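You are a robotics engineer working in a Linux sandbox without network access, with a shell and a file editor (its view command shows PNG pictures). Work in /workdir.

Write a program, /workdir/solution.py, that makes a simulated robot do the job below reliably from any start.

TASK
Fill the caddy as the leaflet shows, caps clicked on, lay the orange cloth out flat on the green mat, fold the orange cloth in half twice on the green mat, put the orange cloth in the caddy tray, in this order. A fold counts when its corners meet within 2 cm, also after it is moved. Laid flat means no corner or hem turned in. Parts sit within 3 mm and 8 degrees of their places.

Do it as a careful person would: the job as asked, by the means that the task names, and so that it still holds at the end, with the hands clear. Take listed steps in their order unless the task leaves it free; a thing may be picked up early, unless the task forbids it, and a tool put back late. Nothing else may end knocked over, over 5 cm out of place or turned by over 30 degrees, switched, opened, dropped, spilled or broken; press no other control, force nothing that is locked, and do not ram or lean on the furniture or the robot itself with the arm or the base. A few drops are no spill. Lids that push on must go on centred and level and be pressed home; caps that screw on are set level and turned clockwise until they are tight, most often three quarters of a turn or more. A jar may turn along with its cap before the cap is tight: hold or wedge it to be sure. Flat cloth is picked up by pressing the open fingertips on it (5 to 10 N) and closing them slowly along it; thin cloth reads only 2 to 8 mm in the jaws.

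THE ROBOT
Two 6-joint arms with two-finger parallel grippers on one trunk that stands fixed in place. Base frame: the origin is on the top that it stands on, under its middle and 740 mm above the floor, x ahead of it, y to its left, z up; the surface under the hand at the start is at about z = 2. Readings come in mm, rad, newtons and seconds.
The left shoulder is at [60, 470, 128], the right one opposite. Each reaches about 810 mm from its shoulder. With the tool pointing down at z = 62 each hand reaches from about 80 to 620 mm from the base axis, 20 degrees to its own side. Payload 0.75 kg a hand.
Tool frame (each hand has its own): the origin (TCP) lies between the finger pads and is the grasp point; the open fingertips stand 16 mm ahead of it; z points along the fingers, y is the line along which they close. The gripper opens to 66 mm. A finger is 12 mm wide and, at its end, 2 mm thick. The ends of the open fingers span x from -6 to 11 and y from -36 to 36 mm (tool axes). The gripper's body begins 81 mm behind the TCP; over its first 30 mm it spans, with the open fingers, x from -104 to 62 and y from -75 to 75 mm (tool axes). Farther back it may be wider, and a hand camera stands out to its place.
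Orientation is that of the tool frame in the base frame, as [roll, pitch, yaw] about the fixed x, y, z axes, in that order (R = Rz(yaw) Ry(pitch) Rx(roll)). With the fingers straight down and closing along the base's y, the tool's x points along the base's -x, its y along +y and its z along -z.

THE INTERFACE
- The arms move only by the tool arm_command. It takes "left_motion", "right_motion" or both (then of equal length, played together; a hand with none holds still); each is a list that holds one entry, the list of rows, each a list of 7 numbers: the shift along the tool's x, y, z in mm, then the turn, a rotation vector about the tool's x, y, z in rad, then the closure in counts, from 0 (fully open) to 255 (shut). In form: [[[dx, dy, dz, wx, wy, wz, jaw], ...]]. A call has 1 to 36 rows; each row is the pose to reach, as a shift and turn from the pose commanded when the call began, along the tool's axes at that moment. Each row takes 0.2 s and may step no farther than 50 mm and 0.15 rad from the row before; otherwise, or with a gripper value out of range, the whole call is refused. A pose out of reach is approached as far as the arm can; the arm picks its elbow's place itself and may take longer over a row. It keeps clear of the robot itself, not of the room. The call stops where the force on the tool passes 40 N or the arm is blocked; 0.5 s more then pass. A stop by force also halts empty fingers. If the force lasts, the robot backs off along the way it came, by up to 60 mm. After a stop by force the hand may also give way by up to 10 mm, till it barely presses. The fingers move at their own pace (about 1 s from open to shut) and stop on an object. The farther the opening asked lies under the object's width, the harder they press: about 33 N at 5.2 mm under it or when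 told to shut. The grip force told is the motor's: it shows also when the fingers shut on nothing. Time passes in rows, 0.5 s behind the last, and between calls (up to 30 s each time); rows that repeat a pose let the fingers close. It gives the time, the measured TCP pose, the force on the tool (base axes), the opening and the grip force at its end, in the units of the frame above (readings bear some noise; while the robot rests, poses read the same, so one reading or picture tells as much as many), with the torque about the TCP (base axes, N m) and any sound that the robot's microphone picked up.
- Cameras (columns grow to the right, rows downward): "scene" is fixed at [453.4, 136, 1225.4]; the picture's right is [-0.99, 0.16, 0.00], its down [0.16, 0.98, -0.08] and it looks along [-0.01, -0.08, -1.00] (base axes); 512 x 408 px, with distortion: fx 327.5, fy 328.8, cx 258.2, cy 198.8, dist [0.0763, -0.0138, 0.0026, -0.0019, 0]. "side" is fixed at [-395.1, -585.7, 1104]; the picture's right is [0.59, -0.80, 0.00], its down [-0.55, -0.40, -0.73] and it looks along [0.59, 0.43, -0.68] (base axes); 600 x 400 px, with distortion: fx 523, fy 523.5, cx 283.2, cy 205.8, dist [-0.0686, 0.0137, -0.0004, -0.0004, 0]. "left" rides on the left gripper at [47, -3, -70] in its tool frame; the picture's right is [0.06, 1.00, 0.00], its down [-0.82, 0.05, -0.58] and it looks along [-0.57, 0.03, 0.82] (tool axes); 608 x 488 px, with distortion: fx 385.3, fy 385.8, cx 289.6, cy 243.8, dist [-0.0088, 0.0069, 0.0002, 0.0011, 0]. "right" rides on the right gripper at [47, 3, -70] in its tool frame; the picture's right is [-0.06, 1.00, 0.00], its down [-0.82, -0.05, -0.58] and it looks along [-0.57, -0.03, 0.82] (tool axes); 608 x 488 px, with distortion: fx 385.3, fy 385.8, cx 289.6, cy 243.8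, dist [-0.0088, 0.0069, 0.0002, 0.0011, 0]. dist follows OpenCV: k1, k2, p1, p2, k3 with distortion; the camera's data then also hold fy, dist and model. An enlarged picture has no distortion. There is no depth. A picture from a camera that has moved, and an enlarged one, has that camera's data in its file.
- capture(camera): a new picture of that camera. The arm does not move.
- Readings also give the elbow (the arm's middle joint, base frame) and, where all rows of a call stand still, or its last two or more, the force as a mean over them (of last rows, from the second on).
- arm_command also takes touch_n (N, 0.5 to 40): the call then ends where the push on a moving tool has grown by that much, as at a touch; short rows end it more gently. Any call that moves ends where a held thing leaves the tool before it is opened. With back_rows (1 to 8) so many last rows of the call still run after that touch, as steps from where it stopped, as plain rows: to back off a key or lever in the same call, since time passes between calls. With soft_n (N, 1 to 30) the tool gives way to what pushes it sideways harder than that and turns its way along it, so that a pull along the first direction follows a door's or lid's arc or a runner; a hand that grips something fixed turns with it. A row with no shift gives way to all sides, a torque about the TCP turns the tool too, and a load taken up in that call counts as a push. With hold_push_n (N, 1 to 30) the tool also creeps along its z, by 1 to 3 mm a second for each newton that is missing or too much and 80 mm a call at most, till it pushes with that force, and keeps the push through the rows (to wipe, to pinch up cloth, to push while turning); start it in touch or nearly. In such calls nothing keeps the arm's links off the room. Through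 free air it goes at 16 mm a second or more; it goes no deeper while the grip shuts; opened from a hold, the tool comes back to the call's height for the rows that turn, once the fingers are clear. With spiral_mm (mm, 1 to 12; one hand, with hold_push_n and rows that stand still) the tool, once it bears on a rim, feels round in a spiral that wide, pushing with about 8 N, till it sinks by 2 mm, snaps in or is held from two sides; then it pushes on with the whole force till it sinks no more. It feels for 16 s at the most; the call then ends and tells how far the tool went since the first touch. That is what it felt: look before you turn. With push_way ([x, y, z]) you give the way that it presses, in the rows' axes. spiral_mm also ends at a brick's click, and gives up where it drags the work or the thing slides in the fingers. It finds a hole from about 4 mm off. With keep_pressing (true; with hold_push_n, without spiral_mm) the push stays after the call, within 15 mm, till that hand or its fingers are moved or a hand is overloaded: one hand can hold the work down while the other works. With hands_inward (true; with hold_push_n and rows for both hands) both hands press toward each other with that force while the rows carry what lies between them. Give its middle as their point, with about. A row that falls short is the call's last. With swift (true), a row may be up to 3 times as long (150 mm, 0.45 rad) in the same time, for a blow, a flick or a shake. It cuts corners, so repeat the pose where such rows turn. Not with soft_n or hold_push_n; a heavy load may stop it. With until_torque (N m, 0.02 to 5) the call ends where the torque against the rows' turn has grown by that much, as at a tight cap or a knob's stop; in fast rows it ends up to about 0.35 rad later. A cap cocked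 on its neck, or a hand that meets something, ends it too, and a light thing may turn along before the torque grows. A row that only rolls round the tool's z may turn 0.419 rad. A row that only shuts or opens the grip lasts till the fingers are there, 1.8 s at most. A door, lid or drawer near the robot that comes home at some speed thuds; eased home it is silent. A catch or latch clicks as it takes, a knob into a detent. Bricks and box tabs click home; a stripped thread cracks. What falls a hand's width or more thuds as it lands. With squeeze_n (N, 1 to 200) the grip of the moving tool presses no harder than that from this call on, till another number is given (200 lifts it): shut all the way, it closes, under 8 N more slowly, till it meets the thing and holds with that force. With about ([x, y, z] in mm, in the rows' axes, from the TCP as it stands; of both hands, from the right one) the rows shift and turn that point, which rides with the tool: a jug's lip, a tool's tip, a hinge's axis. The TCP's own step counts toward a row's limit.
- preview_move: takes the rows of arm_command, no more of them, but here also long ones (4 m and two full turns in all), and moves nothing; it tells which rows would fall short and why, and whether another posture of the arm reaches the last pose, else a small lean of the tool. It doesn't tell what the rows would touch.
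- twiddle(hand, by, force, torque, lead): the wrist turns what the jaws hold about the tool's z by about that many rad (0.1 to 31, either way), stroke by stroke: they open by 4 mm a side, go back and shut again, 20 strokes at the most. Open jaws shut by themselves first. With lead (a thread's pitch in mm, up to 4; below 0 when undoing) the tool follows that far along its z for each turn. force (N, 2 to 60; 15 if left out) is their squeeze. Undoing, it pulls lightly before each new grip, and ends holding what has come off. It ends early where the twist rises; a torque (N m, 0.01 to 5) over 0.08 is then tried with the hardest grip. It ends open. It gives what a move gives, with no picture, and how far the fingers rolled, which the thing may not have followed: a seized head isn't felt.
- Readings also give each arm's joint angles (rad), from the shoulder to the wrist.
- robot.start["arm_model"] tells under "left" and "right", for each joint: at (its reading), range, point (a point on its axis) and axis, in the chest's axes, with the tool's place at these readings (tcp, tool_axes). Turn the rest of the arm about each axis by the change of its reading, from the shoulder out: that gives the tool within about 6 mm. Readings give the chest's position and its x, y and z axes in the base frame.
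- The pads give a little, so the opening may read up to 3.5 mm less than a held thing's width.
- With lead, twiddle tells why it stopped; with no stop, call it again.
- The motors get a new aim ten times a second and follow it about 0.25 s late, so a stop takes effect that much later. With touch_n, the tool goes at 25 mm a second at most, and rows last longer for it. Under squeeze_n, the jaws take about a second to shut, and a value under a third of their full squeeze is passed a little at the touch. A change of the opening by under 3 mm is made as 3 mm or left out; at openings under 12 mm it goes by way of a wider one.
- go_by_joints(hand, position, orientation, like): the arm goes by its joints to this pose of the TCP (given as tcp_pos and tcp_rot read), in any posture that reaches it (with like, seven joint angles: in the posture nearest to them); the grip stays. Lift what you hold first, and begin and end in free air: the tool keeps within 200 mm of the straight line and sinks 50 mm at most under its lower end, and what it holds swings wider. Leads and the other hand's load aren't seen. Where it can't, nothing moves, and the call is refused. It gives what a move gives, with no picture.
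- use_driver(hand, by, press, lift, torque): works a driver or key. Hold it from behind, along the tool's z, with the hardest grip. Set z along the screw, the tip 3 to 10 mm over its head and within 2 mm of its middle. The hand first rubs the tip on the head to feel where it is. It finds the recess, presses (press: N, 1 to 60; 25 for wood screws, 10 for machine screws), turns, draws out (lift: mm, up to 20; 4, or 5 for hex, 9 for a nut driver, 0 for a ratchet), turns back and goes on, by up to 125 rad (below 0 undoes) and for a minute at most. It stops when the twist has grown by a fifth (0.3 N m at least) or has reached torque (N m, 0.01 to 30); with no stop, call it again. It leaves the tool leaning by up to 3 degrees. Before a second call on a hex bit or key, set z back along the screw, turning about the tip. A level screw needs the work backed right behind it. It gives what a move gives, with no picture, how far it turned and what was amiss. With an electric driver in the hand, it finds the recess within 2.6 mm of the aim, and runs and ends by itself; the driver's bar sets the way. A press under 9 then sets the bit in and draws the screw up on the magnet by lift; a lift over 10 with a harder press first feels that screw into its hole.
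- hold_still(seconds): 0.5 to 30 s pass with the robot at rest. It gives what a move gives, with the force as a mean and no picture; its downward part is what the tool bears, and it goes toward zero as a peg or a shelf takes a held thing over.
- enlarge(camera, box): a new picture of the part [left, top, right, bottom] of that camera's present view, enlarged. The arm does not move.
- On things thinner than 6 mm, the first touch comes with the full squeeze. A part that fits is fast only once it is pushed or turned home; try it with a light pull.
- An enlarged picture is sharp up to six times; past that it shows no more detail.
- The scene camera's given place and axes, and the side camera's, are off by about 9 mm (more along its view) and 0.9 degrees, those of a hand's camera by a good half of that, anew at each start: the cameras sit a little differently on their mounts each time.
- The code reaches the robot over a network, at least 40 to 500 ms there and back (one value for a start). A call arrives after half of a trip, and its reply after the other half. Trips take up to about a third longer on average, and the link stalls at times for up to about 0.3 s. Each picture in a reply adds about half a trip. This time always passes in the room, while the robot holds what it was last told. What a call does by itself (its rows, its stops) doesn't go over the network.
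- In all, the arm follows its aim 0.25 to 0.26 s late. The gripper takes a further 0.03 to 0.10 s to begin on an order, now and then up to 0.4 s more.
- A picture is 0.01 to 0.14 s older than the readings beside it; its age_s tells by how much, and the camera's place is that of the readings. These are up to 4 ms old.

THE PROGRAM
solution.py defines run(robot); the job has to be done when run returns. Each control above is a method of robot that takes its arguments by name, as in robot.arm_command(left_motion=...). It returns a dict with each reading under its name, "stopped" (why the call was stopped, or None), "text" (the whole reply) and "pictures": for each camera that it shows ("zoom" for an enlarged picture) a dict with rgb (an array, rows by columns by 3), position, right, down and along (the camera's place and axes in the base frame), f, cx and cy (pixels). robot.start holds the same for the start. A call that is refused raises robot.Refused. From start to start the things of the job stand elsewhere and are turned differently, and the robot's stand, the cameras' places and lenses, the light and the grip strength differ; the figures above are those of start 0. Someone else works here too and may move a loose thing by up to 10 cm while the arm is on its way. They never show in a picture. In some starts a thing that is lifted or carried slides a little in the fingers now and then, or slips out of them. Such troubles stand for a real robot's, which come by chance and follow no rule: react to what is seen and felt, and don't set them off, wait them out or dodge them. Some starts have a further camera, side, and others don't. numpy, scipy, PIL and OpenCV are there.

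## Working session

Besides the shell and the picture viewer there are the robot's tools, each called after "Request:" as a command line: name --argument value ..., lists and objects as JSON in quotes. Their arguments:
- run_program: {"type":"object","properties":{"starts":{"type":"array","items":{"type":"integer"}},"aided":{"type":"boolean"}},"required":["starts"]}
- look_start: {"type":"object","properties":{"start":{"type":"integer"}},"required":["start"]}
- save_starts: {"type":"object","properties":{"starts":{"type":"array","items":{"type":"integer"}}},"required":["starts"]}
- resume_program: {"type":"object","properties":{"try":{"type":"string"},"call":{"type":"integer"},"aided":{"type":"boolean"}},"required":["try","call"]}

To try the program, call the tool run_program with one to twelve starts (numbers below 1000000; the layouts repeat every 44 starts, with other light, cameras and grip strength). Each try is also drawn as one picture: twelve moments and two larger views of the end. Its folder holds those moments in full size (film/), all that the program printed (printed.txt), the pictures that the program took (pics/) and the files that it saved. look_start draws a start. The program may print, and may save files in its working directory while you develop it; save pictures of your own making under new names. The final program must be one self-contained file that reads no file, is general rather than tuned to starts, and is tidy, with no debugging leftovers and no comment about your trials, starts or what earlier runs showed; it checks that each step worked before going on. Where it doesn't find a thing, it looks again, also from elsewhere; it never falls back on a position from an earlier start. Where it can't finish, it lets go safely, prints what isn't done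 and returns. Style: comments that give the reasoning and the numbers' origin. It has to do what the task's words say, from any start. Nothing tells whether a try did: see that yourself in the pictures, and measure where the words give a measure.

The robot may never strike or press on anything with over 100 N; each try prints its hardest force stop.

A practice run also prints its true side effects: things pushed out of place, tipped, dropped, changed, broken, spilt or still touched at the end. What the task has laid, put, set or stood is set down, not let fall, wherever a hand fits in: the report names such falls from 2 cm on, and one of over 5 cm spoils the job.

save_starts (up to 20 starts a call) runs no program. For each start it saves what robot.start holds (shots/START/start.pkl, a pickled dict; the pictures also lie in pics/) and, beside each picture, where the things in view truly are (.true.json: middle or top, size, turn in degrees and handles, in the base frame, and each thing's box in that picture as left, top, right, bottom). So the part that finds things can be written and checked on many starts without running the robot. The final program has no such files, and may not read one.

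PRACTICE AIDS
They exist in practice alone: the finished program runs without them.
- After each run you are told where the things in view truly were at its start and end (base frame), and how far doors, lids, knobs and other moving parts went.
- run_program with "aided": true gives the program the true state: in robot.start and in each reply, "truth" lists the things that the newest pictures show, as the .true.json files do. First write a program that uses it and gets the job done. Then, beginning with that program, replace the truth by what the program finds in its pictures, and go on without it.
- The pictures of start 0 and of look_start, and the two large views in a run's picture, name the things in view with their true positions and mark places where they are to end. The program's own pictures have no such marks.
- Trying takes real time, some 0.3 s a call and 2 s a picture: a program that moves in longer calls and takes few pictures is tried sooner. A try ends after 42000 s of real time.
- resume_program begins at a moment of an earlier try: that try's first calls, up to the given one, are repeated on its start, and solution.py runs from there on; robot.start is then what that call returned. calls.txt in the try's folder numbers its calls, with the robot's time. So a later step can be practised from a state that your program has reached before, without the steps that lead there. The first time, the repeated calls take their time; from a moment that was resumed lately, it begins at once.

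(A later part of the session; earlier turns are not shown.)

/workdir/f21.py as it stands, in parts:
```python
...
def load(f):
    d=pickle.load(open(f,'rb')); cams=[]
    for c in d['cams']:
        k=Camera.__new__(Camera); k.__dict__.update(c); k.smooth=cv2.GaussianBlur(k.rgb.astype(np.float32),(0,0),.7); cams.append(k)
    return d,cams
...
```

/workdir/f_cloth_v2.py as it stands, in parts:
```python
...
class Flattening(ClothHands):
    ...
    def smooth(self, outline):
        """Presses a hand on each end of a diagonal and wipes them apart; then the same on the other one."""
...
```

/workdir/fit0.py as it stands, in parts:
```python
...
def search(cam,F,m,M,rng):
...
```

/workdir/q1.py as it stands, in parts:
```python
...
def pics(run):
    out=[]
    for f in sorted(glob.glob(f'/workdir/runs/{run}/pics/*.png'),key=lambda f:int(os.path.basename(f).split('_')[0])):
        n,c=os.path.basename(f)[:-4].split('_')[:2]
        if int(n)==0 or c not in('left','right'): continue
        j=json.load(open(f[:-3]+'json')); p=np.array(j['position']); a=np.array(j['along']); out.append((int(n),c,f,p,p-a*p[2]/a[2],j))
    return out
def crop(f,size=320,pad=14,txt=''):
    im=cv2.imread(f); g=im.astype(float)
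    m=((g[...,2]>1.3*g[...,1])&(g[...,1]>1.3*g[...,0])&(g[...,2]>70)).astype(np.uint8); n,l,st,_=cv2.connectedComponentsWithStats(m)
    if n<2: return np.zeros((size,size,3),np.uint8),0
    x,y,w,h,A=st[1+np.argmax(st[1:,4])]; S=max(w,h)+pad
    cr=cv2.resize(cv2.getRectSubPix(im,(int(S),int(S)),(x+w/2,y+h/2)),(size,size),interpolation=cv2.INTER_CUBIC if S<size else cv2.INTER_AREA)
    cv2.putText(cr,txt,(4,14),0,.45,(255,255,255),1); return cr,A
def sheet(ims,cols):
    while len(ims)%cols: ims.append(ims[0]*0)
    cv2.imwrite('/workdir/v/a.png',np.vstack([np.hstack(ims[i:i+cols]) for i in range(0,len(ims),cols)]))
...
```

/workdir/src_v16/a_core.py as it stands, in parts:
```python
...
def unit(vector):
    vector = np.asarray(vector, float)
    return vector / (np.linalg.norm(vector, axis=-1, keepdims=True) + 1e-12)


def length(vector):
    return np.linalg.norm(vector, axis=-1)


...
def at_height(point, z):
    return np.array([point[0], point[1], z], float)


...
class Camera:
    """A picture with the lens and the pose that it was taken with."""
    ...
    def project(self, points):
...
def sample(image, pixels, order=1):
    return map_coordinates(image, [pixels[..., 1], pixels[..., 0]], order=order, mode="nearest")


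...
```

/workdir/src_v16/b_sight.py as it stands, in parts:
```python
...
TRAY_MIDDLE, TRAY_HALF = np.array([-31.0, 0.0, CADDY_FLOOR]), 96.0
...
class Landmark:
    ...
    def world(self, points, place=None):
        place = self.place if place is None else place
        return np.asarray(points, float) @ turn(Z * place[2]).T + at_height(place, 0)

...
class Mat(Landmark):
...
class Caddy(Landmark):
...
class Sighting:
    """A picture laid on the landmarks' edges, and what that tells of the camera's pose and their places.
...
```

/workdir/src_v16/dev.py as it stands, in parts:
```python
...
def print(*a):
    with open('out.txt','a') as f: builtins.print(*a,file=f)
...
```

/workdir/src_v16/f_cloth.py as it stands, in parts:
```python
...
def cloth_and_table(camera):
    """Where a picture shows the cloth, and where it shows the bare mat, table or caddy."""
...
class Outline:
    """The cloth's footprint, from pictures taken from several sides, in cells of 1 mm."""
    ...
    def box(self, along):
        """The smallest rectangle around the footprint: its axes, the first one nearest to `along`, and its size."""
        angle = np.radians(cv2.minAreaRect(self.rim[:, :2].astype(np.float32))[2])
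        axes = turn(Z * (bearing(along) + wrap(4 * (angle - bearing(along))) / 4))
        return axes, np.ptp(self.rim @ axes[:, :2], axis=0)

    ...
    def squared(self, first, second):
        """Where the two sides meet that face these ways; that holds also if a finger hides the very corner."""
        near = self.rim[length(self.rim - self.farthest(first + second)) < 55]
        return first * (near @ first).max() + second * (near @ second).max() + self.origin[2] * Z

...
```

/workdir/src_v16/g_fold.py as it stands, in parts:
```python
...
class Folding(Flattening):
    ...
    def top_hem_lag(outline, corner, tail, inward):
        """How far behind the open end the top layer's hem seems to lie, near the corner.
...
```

View /workdir/v/a.png

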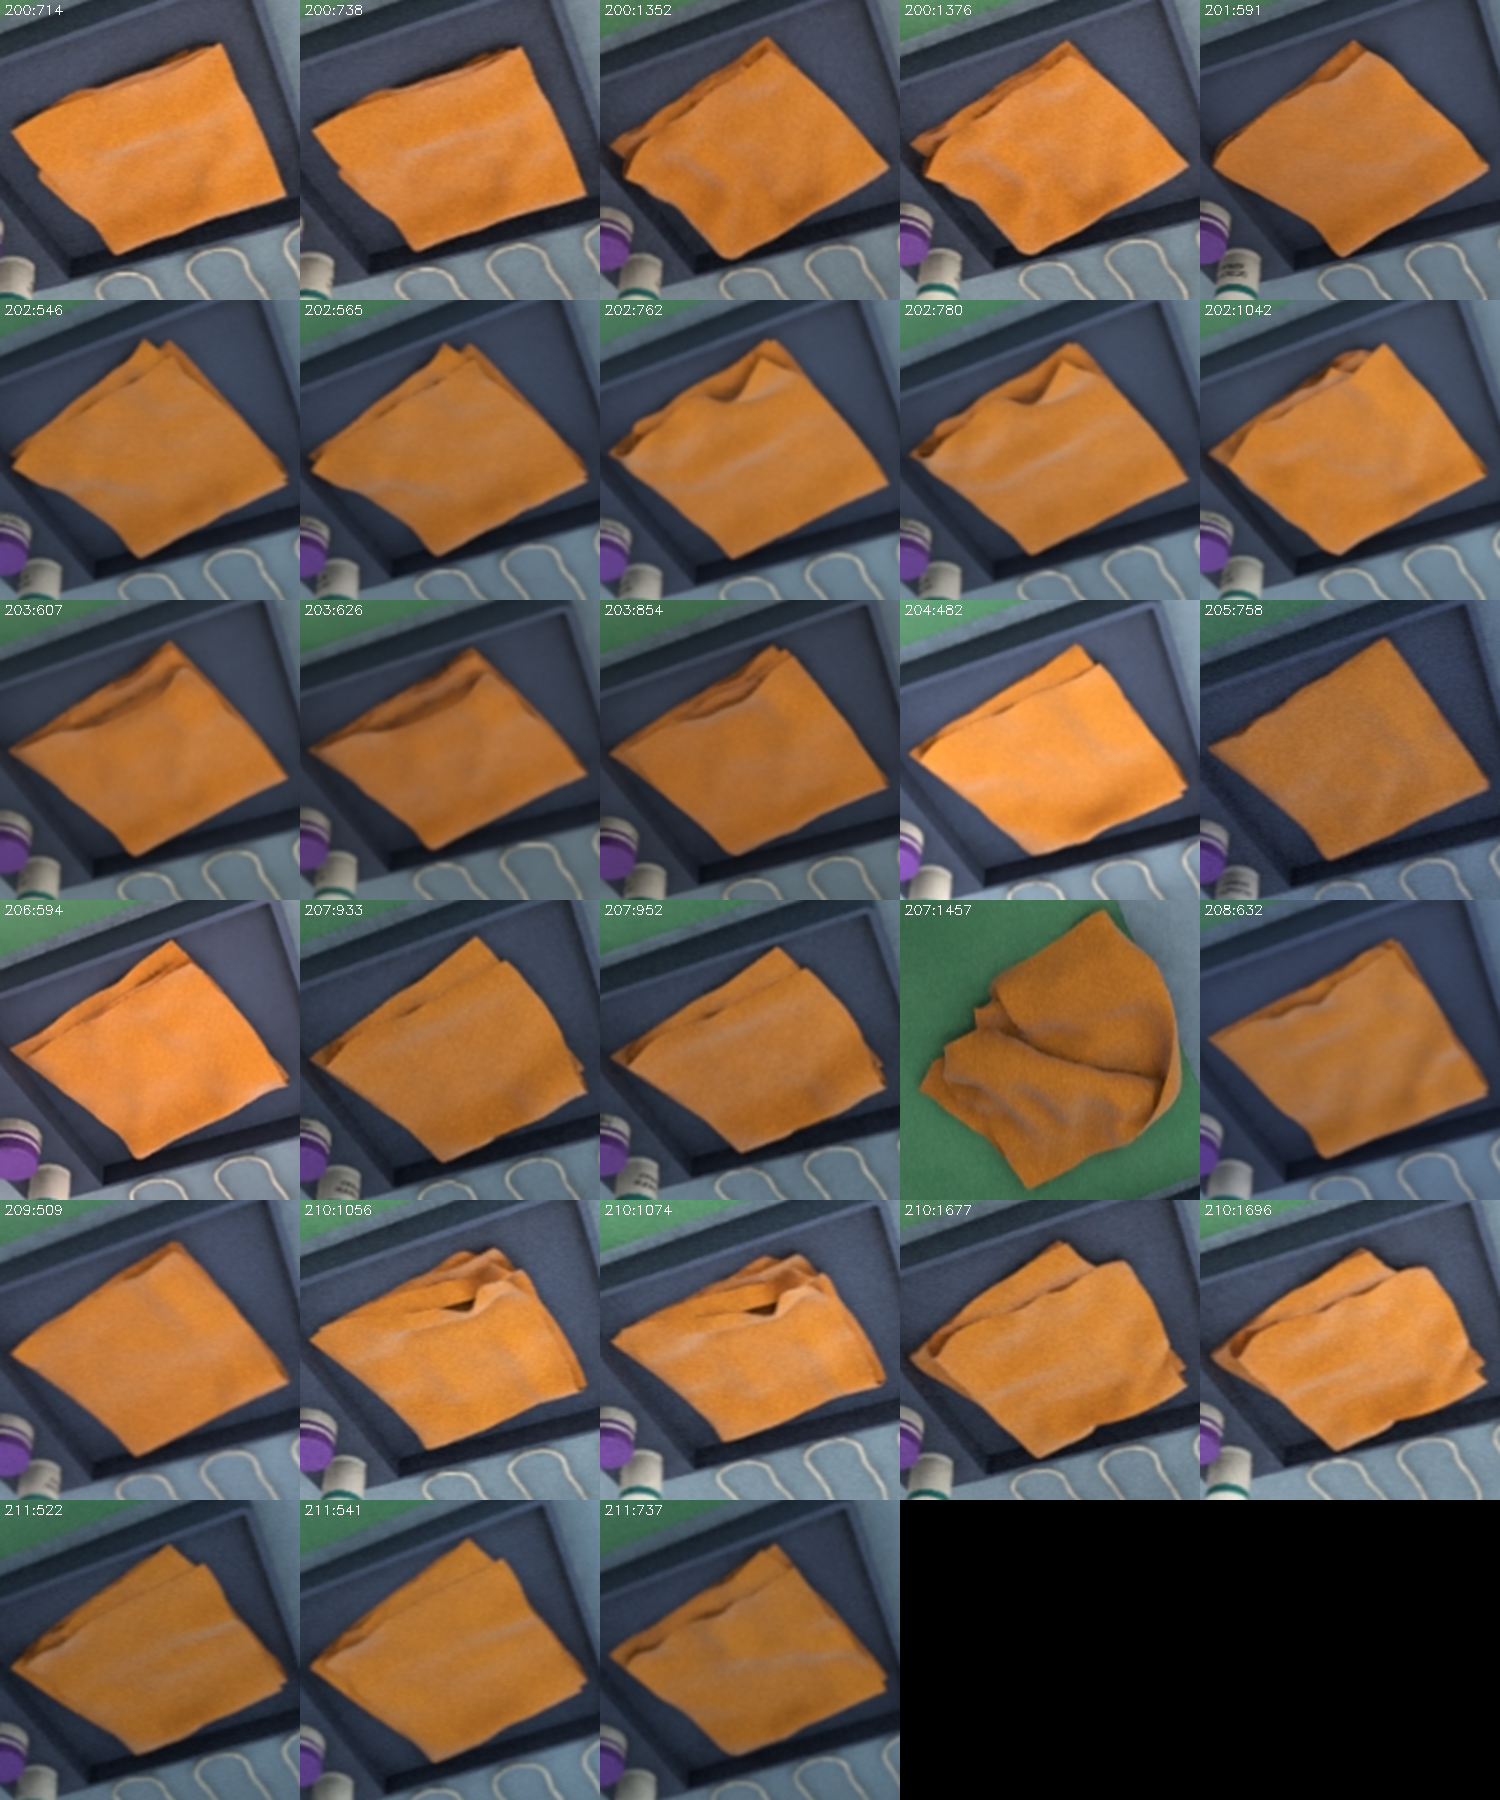

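```bash
cd /workdir; cat > q2.py <<'EOF'
from q1 import *
ims=[]
for s in range(200,212):
    P=pics(f'067_start{s}'); 
    for i,(a,b) in enumerate(zip(P,P[1:])):
        if a[1]=='left' and b[1]=='right' and b[0]==a[0]+1 and b[0]>330 and i>2 and P[i-1][1]=='right' and P[i-2][1]=='right' and P[i-3][1]=='right' and b[4][1]<60:
            c,A=crop(b[2],250,txt=f'{s}:{b[0]}')
            print(s,b[0],b[3].round(),A,end=' | ')
            if A<16000: ims.append(c)
sheet(ims,6)
EOF
python3 q2.py | head -40 | cut -c1-1800
```

```text
200 525 [ 227. -224.  424.] 35269 | 200 590 [ 227. -226.  423.] 45626 | 200 690 [ 271. -238.  426.] 11039 | 200 823 [ 227. -224.  423.] 36352 | 200 889 [ 226. -227.  426.] 38659 | 200 1026 [ 273. -241.  425.] 10953 | 200 1098 [ 226. -228.  430.] 36490 | 200 1329 [ 272. -240.  425.] 10998 | 201 461 [ 219. -212.  423.] 51420 | 201 567 [ 267. -230.  425.] 11734 | 202 426 [ 230. -223.  425.] 53231 | 202 522 [ 275. -238.  426.] 11858 | 202 655 [ 232. -222.  424.] 54000 | 202 738 [ 275. -238.  426.] 12115 | 202 868 [ 229. -224.  425.] 50008 | 202 1018 [ 273. -239.  426.] 11868 | 203 473 [ 228. -220.  420.] 46659 | 203 583 [ 271. -238.  428.] 10856 | 203 724 [ 226. -218.  424.] 46240 | 203 830 [ 273. -236.  426.] 11515 | 204 391 [ 219. -214.  422.] 50075 | 204 458 [ 263. -227.  421.] 10912 | 205 626 [ 220. -214.  419.] 52169 | 205 734 [ 266. -232.  425.] 11300 | 206 463 [ 221. -228.  426.] 51488 | 206 571 [ 269. -239.  428.] 12085 | 207 434 [ 228. -222.  422.] 39521 | 207 698 [ 273. -236.  424.] 11276 | 207 774 [ 228. -223.  426.] 31631 | 207 910 [ 270. -238.  428.] 10598 | 207 1123 [ 228. -223.  425.] 49162 | 207 1229 [ 218. -251.  424.] 8620 | 207 1301 [ 227. -221.  424.] 46451 | 207 1451 [ 220. -252.  425.] 8208 | 207 1520 [ 228. -223.  425.] 48220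 | 208 450 [ 223. -219.  424.] 40739 | 208 516 [ 221. -218.  424.] 48580 | 208 609 [ 266. -234.  428.] 10967 | 209 408 [ 221. -218.  422.] 52873 | 209 485 [ 266. -232.  422.] 12057 | 210 445 [ 223. -217.  420.] 49786 | 210 1034 [ 267. -233.  423.] 11002 | 210 1228 [ 219. -219.  423.] 28604 | 210 1306 [ 221. -217.  422.] 48373 | 210 1368 [ 222. -218.  421.] 50713 | 210 1654 [ 265. -230.  425.] 11616 | 210 1782 [ 220. -215.  423.] 54383 | 211 395 [ 226. -221.  425.] 45233 | 211 499 [ 270. -234.  428.] 11195 | 211 602 [ 224. -220.  4
```

View /workdir/v/a.png

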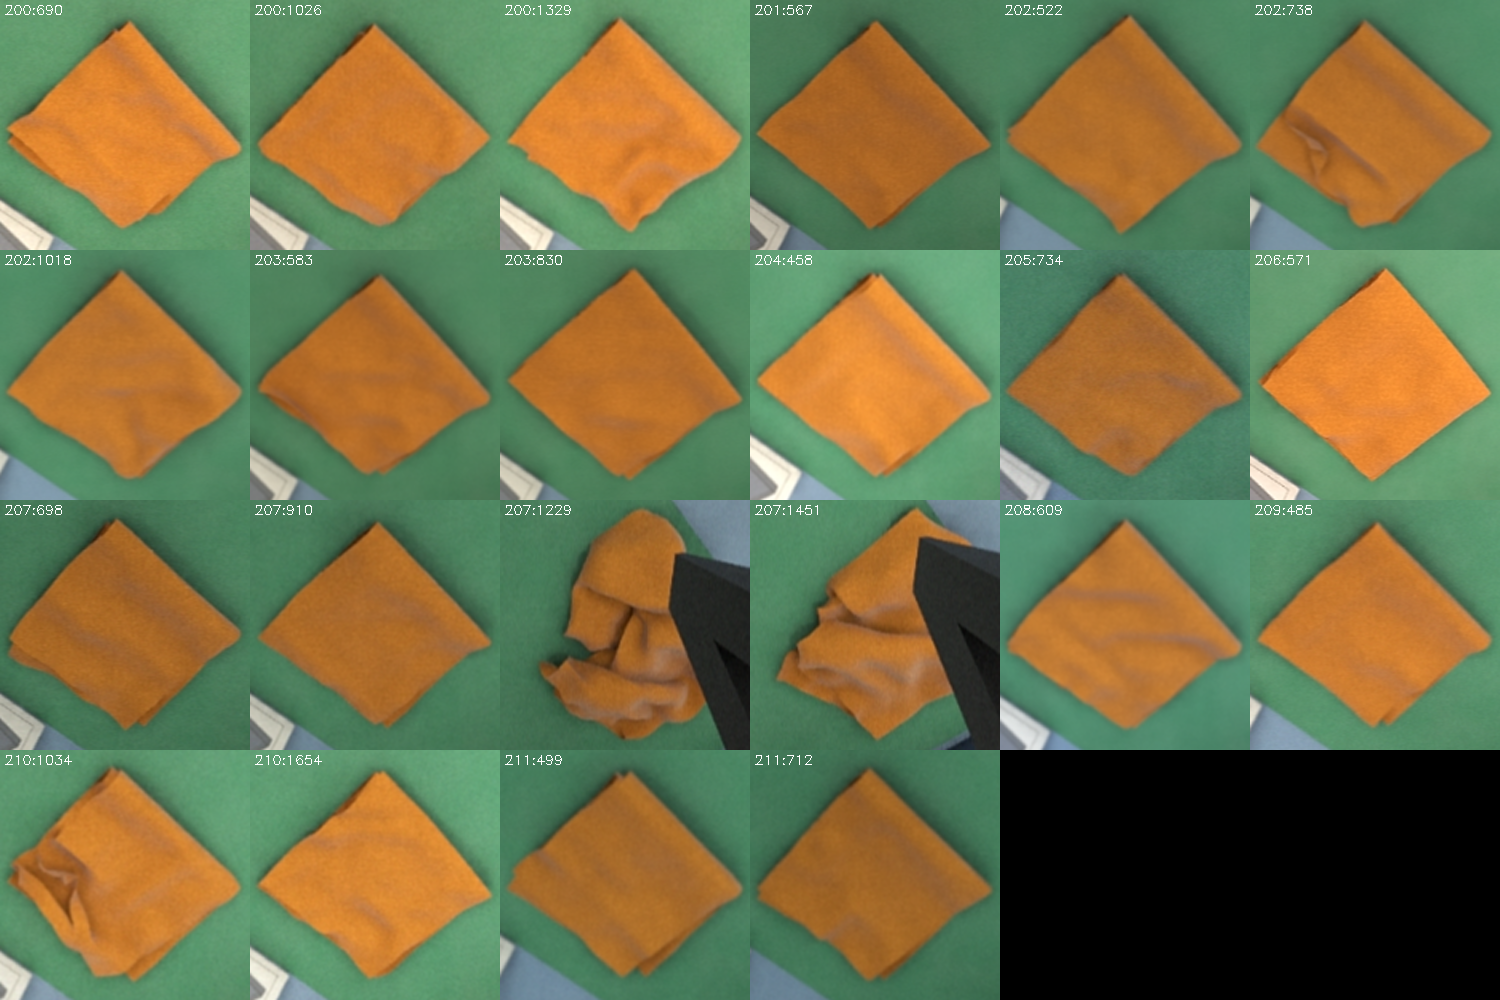

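```bash
cd /workdir; cat > q3.py <<'EOF'
import sys,glob,re,numpy as np
for r in sys.argv[1:]:
  for f in sorted(glob.glob(f'runs/{r}_start*/out.txt')):
    order=None;row=None
    for l in open(f):
        m=re.match(r'K #(\d+) .*?\|(.*?)\| (\[.*?\]) \|(\[\[.*\]\]) (\S+) (\S+)',l)
        if not m: continue
        C=np.array(eval(m[4]),float); tag=m[2].split()[0]
        if tag=='flat': order=[np.argmax(C@w) for w in([1,1,0],[1,-1,0],[-1,-1,0],[-1,1,0])]; row=None
        if order is None: continue
        K=C[order]
        if tag=='box' and K[0,1]<0: mat=K; mb=m[2]
        if tag=='down': row=[('M',mat,None,None)]
        if row is not None and tag in('down','pinched','in','off'):
            tip=np.array([float(v) for v in re.findall(r'-?\d+',m[2])[:3]]); row.append((tag[0],K,tip,eval(m[3])[0]))
        if row and tag=='box' and K[0,1]>0:
            row.append(('T',K,None,None)); s=''
            for t,K,tip,w in row:
                a=np.array([-.2,-.98,0]) if K[0,1]>0 else np.array([1.,0,0]); d=(K-K[0])@a
                s+=' %s%3.0f%4.0f'%(t,d[2],d[3])+(' w%.1f'%w if t=='p' else '')+(' r%.0f z%.0f'%((K[0]-tip)@a,tip[2]) if t in 'dpi' else '')
            print(f[5:-8].replace('_start',':').ljust(7),re.search(r'\[.*?\]',mb)[0],s); row=None
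EOF
python3 q3.py 062 063 064 065 066 | cut -c1-170 | head -50
```

```text
062:44  [146. 147.]  M 19  22 d 19  22 r108 z14 p 19  21 w8.3 r96 z8 i 18  18 r121 z13 o 18  18 T 18  18
062:45  [148. 140.]  M 17  15 d 17  15 r112 z14 p 16  15 w2.5 r102 z13 i  8   8 r128 z14 o  8   8 T  8   8
062:45  [143. 140.]  M 17  -1 d 17  -1 r115 z14 p 17  -2 w7.6 r106 z8 i  7  -4 r130 z15 o  7  -5 T  7  -5
062:48  [142. 140.]  M 12  12 d 12  12 r114 z14 p 12  11 w4.0 r90 z12 i -3  -2 r137 z13 o -2  -2 T -2  -2
062:53  [138. 136.]  M 11   3 d 11   3 r116 z15 p 12   1 w9.3 r106 z8 i  2 -10 r139 z14 o  3  -9 T  3  -9
062:56  [145. 151.]  M 30  32 d 30  32 r96 z13 p 30  33 w3.4 r80 z6 i 28  28 r112 z14 o 28  29 T 28  29
062:63  [140. 138.]  M 13  15 d 13  15 r111 z15 p 14  15 w3.4 r101 z10 i  3   1 r135 z13 o  3   1 T  3   1
062:71  [143. 145.]  M 16  10 d 16  10 r110 z14 p 14   8 w3.2 r97 z6 i  3   1 r137 z13 o  2  -0 T  2  -0
062:77  [140. 138.]  M 18  14 d 18  14 r106 z13 p 18  14 w7.3 r98 z7 i  3  -6 r135 z14 o  3  -6 T  3  -6
062:79  [145. 140.]  M 15  15 d 15  15 r116 z14 p 14  14 w3.5 r102 z12 i  0   1 r134 z13 o  1   2 T  1   2
062:85  [150. 142.]  M 20  19 d 20  19 r110 z14 p 20  19 w2.9 r93 z11 i  5   5 r138 z13 o  6   6 T  6   5
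063:43  [146. 140.]  M 39  35 d 39  35 r101 z14 p 39  35 w10.3 r88 z11 i 36  29 r113 z14 o 36  30 T 36  30
063:50  [140. 142.]  M 11  10 d 11  10 r110 z14 p 13  12 w3.9 r93 z8 i  2   2 r131 z14 o  1   2 T  1   2
063:55  [138. 140.]  M 14  13 d 14  13 r109 z14 p 15  13 w3.8 r100 z7 i  4   2 r137 z15 o  4   2 T  4   2
063:57  [137. 141.]  M  5   3 d  5   3 r113 z14 p  5   0 w2.9 r107 z6 i  1 -14 r138 z13 o  1 -13 T  1 -13
063:59  [141. 137.]  M 15  14 d 15  14 r113 z14 p 16  15 w3.2 r100 z13 i -1  -1 r136 z14 o -1  -1 T -1  -1
063:60  [138. 138.]  M  2 -18 d  2 -18 r122 z15 p  3 -17 w3.8 r110 z11 i -4 -22 r137 z14 o -3 -23 T -3 -23
063:77  [137. 138.]  M  7   7 d  7   7 r114 z14 p  8   6 w3.2 r99 z11 i  1  -2 r131 z14 o  1  -2 T  1  -2
064:49  [140. 142.]  M  8   2 d  8   2 r113 z14 p  9   0 w8.4 r108 z8 i  0 -10 r140 z12 o  0 -10 T  0 -10
064:60  [140. 140.]  M  2  -2 d  2  -2 r119 z14 p  4   0 w9.0 r101 z8 i  0 -10 r134 z15 o  0  -9 T  0  -9
064:68  [142. 139.]  M  5 -14 d  5 -14 r120 z14 p  6 -15 w3.5 r105 z8 i -1 -20 r135 z13 o -1 -20 T -1 -20
065:69  [138. 150.]  M  6   1 d  6   1 r113 z14 p  6   1 w2.7 r104 z7 i  3  -3 r137 z13 o  3  -3 T  3  -3
065:72  [137. 143.]  M  7  -2 d  7  -2 r108 z14 p  8  -4 w8.1 r102 z7 i  1 -11 r138 z15 o  2 -10 T  2 -10
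065:78  [137. 147.]  M  6   3 d  6   3 r118 z14 p  8   5 w3.2 r108 z6 i  2   2 r135 z15 o  1   1 T  1   1
065:80  [135. 141.]  M  7  -8 d  7  -8 r111 z14 p  9  -9 w9.6 r102 z8 i  3 -20 r143 z12 o  3 -19 T  3 -19
065:83  [141. 144.]  M  6  -3 d  6  -3 r114 z14 p  7  -1 w3.2 r107 z10 i  0 -10 r136 z14 o -1 -10 T -1 -10
065:86  [142. 147.]  M 10   2 d 10   2 r114 z14 p 10   2 w3.2 r108 z7 i  4  -3 r139 z12 o  3  -3 T  3  -3
065:92  [138. 147.]  M  5  -1 d  5  -1 r116 z14 p  6  -1 w8.6 r93 z8 i  2 -15 r135 z15 o  2 -15 T  2 -15
065:94  [142. 150.]  M  7   0 d  7   0 r117 z13 p  6  -1 w3.0 r92 z12 i  1 -14 r140 z14 o  1 -12 T  1 -12
066:100 [135. 140.]  M  3  -2 d  3  -2 r121 z13 p  3  -2 w9.5 r108 z8 i -1 -13 r144 z11 o -1 -12 T -1 -12
066:101 [141. 138.]  M 20  14 d 20  14 r111 z14 p 18  12 w3.4 r100 z12 i  4   1 r133 z13 o  4   1 T  4   1
066:102 [138. 143.]  M 10   2 d 10   2 r112 z14 p 10   2 w4.0 r97 z12 i -0 -10 r135 z15 o -0  -9 T -0  -9
066:104 [143. 144.]  M 21   8 d 21   8 r116 z14 p 20   6 w4.1 r92 z7 i  2  -6 r140 z12 o  2  -4 T  2  -4
066:105 [148. 139.]  M  9 -22 d  9 -22 r119 z14 p 10 -21 w8.8 r109 z8 i  3 -22 r141 z15 o  4 -20 T  4 -20
066:106 [152. 138.]  M 27  17 d 27  17 r110 z13 p 28  20 w3.3 r94 z12 i  3  -4 r139 z12 o  3  -3 T  3  -3
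066:107 [137. 139.]  M  6   5 d  6   5 r114 z15 p  6   4 w8.1 r103 z8 i  2  -7 r141 z13 o  2  -7 T  2  -7
066:108 [136. 139.]  M  2   1 d  2   1 r117 z14 p  3   1 w9.0 r105 z8 i -2  -8 r139 z12 o -0  -6 T -0  -6
066:109 [146. 138.]  M 13  -1 d 13  -1 r111 z14 p 13  -1 w7.4 r101 z8 i  2 -14 r137 z13 o  1 -14 T  1 -14
066:126 [138. 141.]  M-11 -15 d-11 -15 r129 z14 p-11 -14 w2.9 r109 z12 i-21 -21 r147 z13 o-21 -21 T-21 -21
```

```bash
cd /workdir; sed -n '/^class Sighting/,/self.debug/p' src/b_sight.py | head -60 | cut -c1-160; sed -n '/def learn_from/,/def survey/p' src/c_rig.py | head -50 | cut -c1-160; grep -n "class Camera" -A14 src/[ab]_*.py | cut -c1-170; grep -n "class Caddy" -A12 src/b_sight.py | cut -c1-150;  grep -n "class Mat" -A8 src/b_sight.py | cut -c1-150
```

```text
class Sighting:
    """A picture laid on the landmarks' edges, and what that tells of the camera's pose and their places.

    The camera may be turned by `span` and shifted by `slack` from where it is thought to be.
    """

    def __init__(self, camera, landmarks, span, slack, covered=False):
        cues = cue_images(camera.rgb)
        hidden = grown(robot_mask(camera.rgb) | orange(camera.rgb) | covered, 5) | grown(foreign(camera.rgb), 3)
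        own = [mark.edges(camera.position) for mark in landmarks]
        spread = np.r_[[slack] * 3, [span + 0.01] * 3, np.ravel([mark.spread for mark in landmarks])]

        def edges(change):
            return np.vstack([mark.world_edges(rows, mark.place + shift)
                              for mark, rows, shift in zip(landmarks, own, change[6:].reshape(-1, 3))])

        def misses(change):
            return ((camera.nudged(change).project(edges(change)[found, :3]) - pixels[found]) * normals[found]).sum(1)

        change = np.zeros(len(spread))
        if span > 0.015:
            change[3:6] = best_turn(camera, cues, hidden, edges(change), span)
        for reach in (14, 10, 7, 4, 3) if span > 0.015 else (7, 4, 3):
            shown, found, pixels, normals = find_edges(camera.nudged(change), cues, hidden, edges(change), reach)
            # The weak pull toward what was expected settles whatever few edges leave open.
            change = least_squares(lambda c: np.r_[misses(c), c / spread], change, loss="soft_l1",
                                   f_scale=reach / 6, x_scale=spread).x
        found[found] = np.abs(misses(change)) < 1.0
        self.camera = camera.nudged(change)
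        self.places = np.ravel([mark.place for mark in landmarks]) + change[6:]
        self.count, self.share = found.sum(), found.sum() / max(1, shown.sum())
        self.good = self.count >= 50 and self.share >= 0.7
        self.debug = (edges(change), shown, found, pixels)
    def learn_from(self, arm, camera):
        """Refines the arm's errors by the landmarks in its newest picture, and places that anew."""
        span, slack = (0.14, 15) if not arm.sightings else (0.05, 8) if len(arm.sightings) < 4 else (0.012, 3)
        seen = Sighting(camera, self.landmarks, span, slack)
        if seen.good:
            seen.camera = arm.lens.placed(seen.camera.position, seen.camera.axes)  # the picture itself isn't kept
            arm.sightings.append((arm.q, seen))
            calibrate(self.arms, self.landmarks, 0.01 if self.surveyed else 100)
        return camera.placed(*arm.eye(arm.pose))

    def look(self, arm):
        return self.learn_from(arm, self.picture(arm))

    def view_of(self, arm, point, aside=0.0, lean=0.0, spin=0.0, distance=300.0, high=0.2):
        """The tool's pose that shows the point `high` rad above the picture's middle, clear of the fingers."""
        axes = tool_axes(arm.heading(point) + aside, lean, spin)
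        sight = axes @ arm.mount[1] @ unit([0, -np.tan(high), 1])
        return np.asarray(point) - distance * sight - axes @ arm.mount[0], axes

    def home(self, arm):
        """A pose above the table in front of the arm's shoulder, out of the other arm's way."""
        inward = -np.sign(arm.shoulder[1])
        return at_height(arm.shoulder + 250 * level(0.3 * inward), 280), tool_axes(0.3 * inward)

    def fix_aim(self, arm):
        """Makes the commanded pose known: rows go from it, and go_by_joints alone sets it outright."""
        arm.goal = arm.q
        aim = arm.command_for(arm.q)
        try:
            reply = self.robot.go_by_joints(hand=arm.name, position=aim[0].tolist(),
                                            orientation=Rotation.from_matrix(aim[1]).as_euler("xyz").tolist(),
                                            like=np.insert(arm.q * arm.signs, 2, 0).tolist())
        except self.robot.Refused:
            return
        arm.read(reply)
        arm.aim, arm.aim_known, arm.goal, arm.target = aim, not reply["stopped"], arm.q, None

    def rise(self, arms, height=240):
        """Lifts the hands straight up, as near to this height as they can."""
        paths = {}
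        for arm in arms:
            place, axes = arm.pose
            poses = [(at_height(place, max(place[2], z)), axes) for z in np.arange(height, 0, -20)]
            paths[arm] = [next((pose for pose in poses if arm.reaches(pose)), arm.pose)]
            arm.target = None
        self.move(paths, free=False)

    def go_home(self, arms):
        self.rise(arms)
        for arm in arms:
src/a_core.py:87:class Camera:
src/a_core.py-88-    """A picture with the lens and the pose that it was taken with."""
src/a_core.py-89-
src/a_core.py-90-    def __init__(self, picture, gains=None):
src/a_core.py-91-        self.rgb = picture["rgb"] if gains is None else np.minimum(picture["rgb"] * gains, 255).round().astype(np.uint8)
src/a_core.py-92-        self.smooth = cv2.GaussianBlur(self.rgb.astype(np.float32), (0, 0), 0.7)
src/a_core.py-93-        self.position = np.array(picture["position"], float)
src/a_core.py-94-        u, _, vt = np.linalg.svd(np.array([picture[k] for k in ("right", "down", "along")], float).T)
src/a_core.py-95-        self.axes = u @ vt
src/a_core.py-96-        self.focus = np.array([picture["f"], picture.get("fy", picture["f"])], float)
src/a_core.py-97-        self.middle = np.array([picture["cx"], picture["cy"]], float)
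src/a_core.py-98-        self.dist = np.array(picture.get("dist", [0] * 5), float)
src/a_core.py-99-
src/a_core.py-100-    def placed(self, position, axes):
src/a_core.py-101-        other = copy.copy(self)
136:class Caddy(Landmark):
137-    def __init__(self, place):
138-        super().__init__(place)
139-        self.empty, self.stale = set(WELLS), False
140-
141-    def well(self, number):
142-        return self.world(at_height(WELLS[number], CADDY_TOP))
143-
144-    def edges(self, eye):
145-        eye = self.own(eye)
146-        # The side next to the mat is left out: the mat's far stronger edge would be taken for it.
147-        edges = self.outline(eye, CADDY_HALF, CADDY_TOP, LESS_SLATE)[:3]
148-        edges += [round_edge(at_height(WELLS[n], CADDY_TOP), WELLS[n][2], BRIGHTER) for n in sorted(self.empty)]
123:class Mat(Landmark):
124-    def __init__(self, place, caddy):
125-        super().__init__(place)
126-        self.caddy = caddy
127-
128-    def edges(self, eye):
129-        rows = np.vstack(self.outline(self.own(eye), MAT_HALF, MAT_TOP, LESS_GREEN))
130-        # The caddy hides an edge whose line of sight passes below its top.
131-        points = self.world(rows[:, :3])
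```

```bash
cd /workdir; grep -n "gains" src/[a-z]_*.py | grep -v "next(gains\|bias, gains" | cut -c1-170 | head -8; python3 - <<'EOF' 2>&1 | head
import pickle
s=pickle.load(open('/workdir/runs/066_start100/s438.pkl','rb')); print(s['mat'],s['caddy'],s['anchor'],s['my'],s['arms'][1]['gains'])
EOF
cat > q4.py <<'EOF'
# builds a table of tray checks (calibrated cameras) -> tray.pkl
from f21 import *
import q1,json
D=[]
for f in sorted(glob.glob('runs/06[1-6]_start*/o*.pkl')):
    d=pickle.load(open(f,'rb'))
    if not d['tag'].startswith('box') or d['C'][:,1].mean()<60 or np.ptp(d['C'],axis=0).max()>60: continue
    d,cams=load(f); D.append(dict(name=f[5:].replace('_start',':').replace('/o',':')[:-4],cams=cams,around=d['around'],C=d['C']))
E={201:[[285,207,8],[283,208,5],[284,207,5],[276,209,16]],202:[[258,163,7],[290,159,17],[272,161,11],[272,158,12]],203:[[270,200,9],[270,201,5],[261,209,10],[264,205,7]],204:[[258,204,5],[257,205,5],[261,206,5],[249,218,11]],205:[[260,201,6],[261,204,5],[257,201,7],[258,199,7]],206:[[271,196,6],[270,203,5],[264,209,15],[267,206,6]],208:[[255,215,11],[253,217,5],[255,212,6],[261,212,12]],209:[[267,153,8],[265,157,6],[265,155,6],[267,154,16]],211:[[259,154,5],[250,169,11],[263,151,10],[255,152,7]]}
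L={200:[714,1352],201:[591],202:[546,762,1042],203:[607,854],204:[482],205:[758],206:[594],207:[933],208:[632],209:[509],210:[1056,1677],211:[522,737]}
for s,ns in L.items():
    my=-90 if s in(202,209,211) else -40; caddy=Caddy(np.array([337.,my+320,0])); caddy.empty=set(); mat=Mat(np.array([374.,my,0]),caddy); mat.loose=.5
    P={p[0]:p for p in q1.pics(f'067_start{s}')}
    for n in ns:
        cams=[]
        for k in(n-1,n):
            j=dict(P[k][5]); j['rgb']=cv2.imread(P[k][2])[...,::-1].copy(); c=Camera(j)
            a=Sighting(c,[caddy,mat],0.14,15); b=Sighting(a.camera,[caddy,mat],0.012,3); cams.append(b.camera); print(s,k,b.good,b.count,'%.2f'%b.share,end='|')
        D.append(dict(name=f'067:{s}:{n}',cams=cams,around=caddy.world(TRAY_MIDDLE),C=np.array(E[s],float) if s in E and n==ns[-1] else None))
for d in D: d['cams']=[{k:v for k,v in c.__dict__.items() if k!='smooth'} for c in d['cams']]
pickle.dump(D,open('tray.pkl','wb')); print(len(D))
EOF
time python3 q4.py 2>&1 | tail -5 | cut -c1-1500
```

```text
src/a_core.py:90:    def __init__(self, picture, gains=None):
src/a_core.py:91:        self.rgb = picture["rgb"] if gains is None else np.minimum(picture["rgb"] * gains, 255).round().astype(np.uint8)
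src/a_core.py:156:# How much each joint yields to a torque, against the others.
src/a_core.py:185:        self.sightings, self.tips, self.gains = [], None, None
src/b_sight.py:42:    gains = MAT_COLOUR / np.median(mat, 0)
src/b_sight.py:43:    return gains / gains.min()
src/b_sight.py:149:        # A rim of the tray shows only against its own wall, which lies in shade.
src/c_rig.py:189:        if arm.gains is None:
[ 3.80116091e+02 -4.12557222e+01 -3.70607631e-03] [ 3.44049961e+02  2.80127397e+02 -5.10901768e-03] [ 3.44314714e+02  2.79805464e+02 -3.25825449e-03] -40.0 [1.07065637 1.01621622 1.        ]
200 713 True 201 0.98|200 714 True 163 0.99|200 1351 True 192 0.96|200 1352 True 159 0.98|201 590 True 176 0.94|201 591 True 154 1.00|202 545 True 191 0.95|202 546 True 185 0.95|202 761 True 197 0.96|202 762 True 186 0.95|202 1041 True 199 0.97|202 1042 True 186 0.95|203 606 True 186 0.95|203 607 True 168 0.98|203 853 True 188 0.96|203 854 True 164 0.95|204 481 True 183 0.94|204 482 True 184 0.98|205 757 True 192 0.96|205 758 True 183 0.90|206 593 True 190 0.96|206 594 True 164 0.99|207 932 True 176 0.90|207 933 True 196 0.96|208 631 True 196 0.96|208 632 True 191 0.94|209 508 True 196 0.94|209 509 True 183 0.93|210 1055 True 198 0.98|210 1056 True 175 0.98|210 1676 True 195 0.98|210 1677 True 178 0.98|211 521 True 206 0.96|211 522 True 187 0.91|211 736 True 199 0.93|211 737 True 193 0.95|70
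real	0m14.862s
user	0m11.182s
sys	0m2.911s
```

```bash
cd /workdir; cat > q5.py <<'EOF'
from f21 import *
def cams_of(d):
    out=[]
    for c in d['cams']:
        k=Camera.__new__(Camera); k.__dict__.update(c); k.smooth=cv2.GaussianBlur(k.rgb.astype(np.float32),(0,0),.7); out.append(k)
    return out
D=pickle.load(open('tray.pkl','rb'))
if __name__=='__main__':
  rows=[]
  for d in D:
    o=Outline(cams_of(d),d['around'],150); ax,size=o.box(-Y); t,i,_=ax.T; corner=o.squared(t,-i)
    lag=Folding.top_hem_lag(o,corner,t,i); C=d['C']; sp=length(C[:,None]-C).max() if C is not None else 99
    blunt=length(o.rim-corner).min()
    rows.append((sp,'%-14s sp %2.0f lag %3.0f size %3.0f %3.0f sum %3.0f fill %.3f blunt %2.0f'%(d['name'],sp,lag,*size,size.sum(),o.area/size.prod(),blunt)+(' +' if lag<=20 and size.sum()<=288 and o.area>=.925*size.prod() else '')))
  for r in sorted(rows): print(r[1])
EOF
python3 q5.py | head -72
```

```text
Traceback (most recent call last):
  File "/workdir/q5.py", line 11, in <module>
    o=Outline(cams_of(d),d['around'],150); ax,size=o.box(-Y); t,i,_=ax.T; corner=o.squared(t,-i)
  File "<string>", line 1854, in __init__
  File "<string>", line 1811, in cloth_and_table
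AttributeError: 'Camera' object has no attribute 'fingers'
```

```bash
cd /workdir; sed -i "s/k.smooth=cv2.GaussianBlur(k.rgb.astype(np.float32),(0,0),.7); out.append(k)/k.smooth=cv2.GaussianBlur(k.rgb.astype(np.float32),(0,0),.7); k.fingers=c.get('fingers',False); out.append(k)/" q5.py; python3 q5.py | head -72
```

```text
063:55:600     sp  5 lag -12 size 137 146 sum 283 fill 0.952 blunt  4 +
062:63:233     sp  5 lag -12 size 135 146 sum 280 fill 0.958 blunt  2 +
067:205:758    sp  6 lag -13 size 139 147 sum 286 fill 0.946 blunt  3 +
062:71:239     sp  6 lag -13 size 137 145 sum 281 fill 0.958 blunt  4 +
063:77:630     sp  7 lag -14 size 137 145 sum 282 fill 0.950 blunt  4 +
063:50:472     sp  7 lag   9 size 133 147 sum 279 fill 0.961 blunt  7 +
065:78:307     sp  7 lag -12 size 135 149 sum 283 fill 0.950 blunt  4 +
062:85:232     sp  9 lag -12 size 137 145 sum 283 fill 0.952 blunt  3 +
067:209:509    sp 11 lag -12 size 138 148 sum 286 fill 0.949 blunt  6 +
066:108:547    sp 11 lag -12 size 139 145 sum 283 fill 0.974 blunt  4 +
066:108:535    sp 11 lag  14 size 139 144 sum 283 fill 0.971 blunt  2 +
062:48:295     sp 12 lag -12 size 132 146 sum 278 fill 0.966 blunt  4 +
067:208:632    sp 12 lag -12 size 143 142 sum 285 fill 0.933 blunt  3 +
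061:76:287     sp 12 lag -20 size 137 143 sum 280 fill 0.935 blunt 17 +
065:86:367     sp 12 lag -12 size 136 149 sum 286 fill 0.958 blunt  6 +
062:79:232     sp 13 lag -13 size 136 147 sum 283 fill 0.940 blunt  6 +
062:45:257     sp 13 lag -14 size 134 147 sum 282 fill 0.942 blunt  5 +
067:203:854    sp 13 lag  20 size 140 150 sum 290 fill 0.957 blunt  5
066:104:343    sp 14 lag -14 size 140 145 sum 285 fill 0.948 blunt  5 +
067:201:591    sp 14 lag  11 size 137 152 sum 288 fill 0.946 blunt  6
061:76:274     sp 14 lag -14 size 138 144 sum 282 fill 0.934 blunt  4 +
061:74:283     sp 14 lag -18 size 144 148 sum 292 fill 0.890 blunt 13
066:107:420    sp 14 lag  18 size 139 146 sum 285 fill 0.975 blunt  3 +
061:46:440     sp 15 lag -13 size 138 145 sum 283 fill 0.945 blunt  4 +
064:49:307     sp 15 lag  16 size 137 146 sum 283 fill 0.966 blunt  4 +
066:107:432    sp 15 lag -16 size 138 146 sum 284 fill 0.969 blunt 12 +
065:72:343     sp 16 lag -12 size 138 146 sum 284 fill 0.956 blunt  5 +
064:60:286     sp 16 lag -14 size 142 143 sum 285 fill 0.958 blunt  4 +
063:57:555     sp 17 lag  24 size 136 146 sum 283 fill 0.958 blunt  9
066:101:495    sp 17 lag -12 size 136 154 sum 290 fill 0.918 blunt 10
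067:206:594    sp 17 lag  18 size 144 146 sum 291 fill 0.945 blunt  4
062:45:573     sp 17 lag  13 size 137 144 sum 281 fill 0.942 blunt  6 +
067:204:482    sp 18 lag  18 size 139 147 sum 286 fill 0.954 blunt  5 +
062:53:234     sp 18 lag  18 size 140 146 sum 287 fill 0.943 blunt  5 +
066:109:320    sp 19 lag  20 size 139 146 sum 285 fill 0.950 blunt  3 +
061:70:390     sp 19 lag -13 size 143 149 sum 293 fill 0.929 blunt  2
065:94:304     sp 20 lag  25 size 137 146 sum 283 fill 0.948 blunt  3
066:106:397    sp 21 lag  12 size 144 148 sum 292 fill 0.911 blunt 10
065:69:446     sp 21 lag  27 size 139 151 sum 290 fill 0.938 blunt  3
065:83:342     sp 21 lag  26 size 135 146 sum 280 fill 0.963 blunt  3
066:100:275    sp 21 lag  22 size 138 146 sum 284 fill 0.964 blunt  5
062:44:279     sp 21 lag -14 size 141 160 sum 301 fill 0.892 blunt  2
067:211:737    sp 22 lag -12 size 140 147 sum 287 fill 0.967 blunt  3 +
066:100:286    sp 22 lag  11 size 136 147 sum 282 fill 0.953 blunt 13 +
066:102:606    sp 22 lag  25 size 133 147 sum 280 fill 0.950 blunt  4
066:102:617    sp 23 lag  24 size 132 147 sum 279 fill 0.943 blunt  8
066:126:205    sp 23 lag  24 size 142 147 sum 288 fill 0.962 blunt  2
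063:59:488     sp 24 lag -15 size 138 156 sum 294 fill 0.912 blunt 10
065:92:482     sp 25 lag  26 size 138 149 sum 287 fill 0.942 blunt  6
066:105:304    sp 26 lag  22 size 139 145 sum 284 fill 0.942 blunt 10
061:46:451     sp 26 lag -16 size 135 144 sum 278 fill 0.911 blunt 14
066:105:294    sp 28 lag  30 size 142 143 sum 286 fill 0.945 blunt  2
062:56:227     sp 29 lag -12 size 148 153 sum 300 fill 0.927 blunt  3
061:74:272     sp 29 lag -12 size 147 146 sum 293 fill 0.922 blunt  3
065:80:329     sp 30 lag  36 size 138 147 sum 285 fill 0.927 blunt  8
062:77:247     sp 30 lag  14 size 138 151 sum 290 fill 0.925 blunt  9
061:70:403     sp 31 lag  14 size 144 149 sum 294 fill 0.846 blunt 23
064:68:351     sp 33 lag  32 size 144 148 sum 292 fill 0.930 blunt  7
063:60:493     sp 34 lag  38 size 143 149 sum 291 fill 0.945 blunt  7
067:202:1042   sp 34 lag  12 size 136 151 sum 287 fill 0.945 blunt 11 +
063:43:699     sp 36 lag -12 size 148 146 sum 294 fill 0.959 blunt  7
067:200:1352   sp 99 lag -12 size 137 154 sum 291 fill 0.916 blunt  4
067:200:714    sp 99 lag -12 size 139 150 sum 289 fill 0.911 blunt  4
067:202:546    sp 99 lag  14 size 145 148 sum 293 fill 0.902 blunt 10
067:202:762    sp 99 lag  21 size 138 147 sum 285 fill 0.952 blunt  3
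067:203:607    sp 99 lag  23 size 140 149 sum 289 fill 0.937 blunt  3
067:207:933    sp 99 lag -12 size 140 151 sum 291 fill 0.910 blunt  5
067:210:1056   sp 99 lag  38 size 136 148 sum 284 fill 0.937 blunt 12
067:210:1677   sp 99 lag  29 size 139 162 sum 301 fill 0.871 blunt 18
067:211:522    sp 99 lag -12 size 141 156 sum 297 fill 0.925 blunt  7
```

```bash
cd /workdir; cat > q6.py <<'EOF'
from q5 import *
R=[]
for d in D:
    o=Outline(cams_of(d),d['around'],150); ax,size=o.box(-Y); t,i,_=ax.T; corner=o.squared(t,-i); C=d['C']
    cam=max(o.cameras,key=lambda c:unit(c.position-corner)@t)
    back,aside=np.meshgrid(np.arange(-14,46,.5),np.arange(-10,110,.5),indexing='ij')
    px=cam.project(at_height(corner,7)-back[...,None]*t+aside[...,None]*i)
    R.append(dict(name=d['name'],red=sample(cam.smooth[...,0],px),cloth=sample(cloth_and_table(cam)[0].astype(np.float32),px)>.5,lag=Folding.top_hem_lag(o,corner,t,i),sp=length(C[:,None]-C).max() if C is not None else 99,tl=np.ptp(C@t) if C is not None else 99,blunt=length(o.rim-corner).min(),size=size,fill=o.area/size.prod()))
pickle.dump(R,open('rect.pkl','wb'))
ims=[]
for r in sorted(R,key=lambda r:r['tl']):
    if r['lag']<0 and r['size'].sum()<290 and r['blunt']<9 or r['name'].startswith('067:21') or r['name'].startswith('067:207'):
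        m=np.median(r['red'][r['cloth']]); im=np.clip((r['red']/m-.6)/.55*255,0,255).astype(np.uint8); im=cv2.cvtColor(im,cv2.COLOR_GRAY2BGR)
        cv2.putText(im,'%s %.0f/%.0f'%(r['name'][:7],r['tl'],r['sp']),(2,12),0,.42,(0,255,255),1); ims.append(im)
import q1; q1.sheet(ims,5)
EOF
python3 q6.py | head
```

```text
(no output)
```

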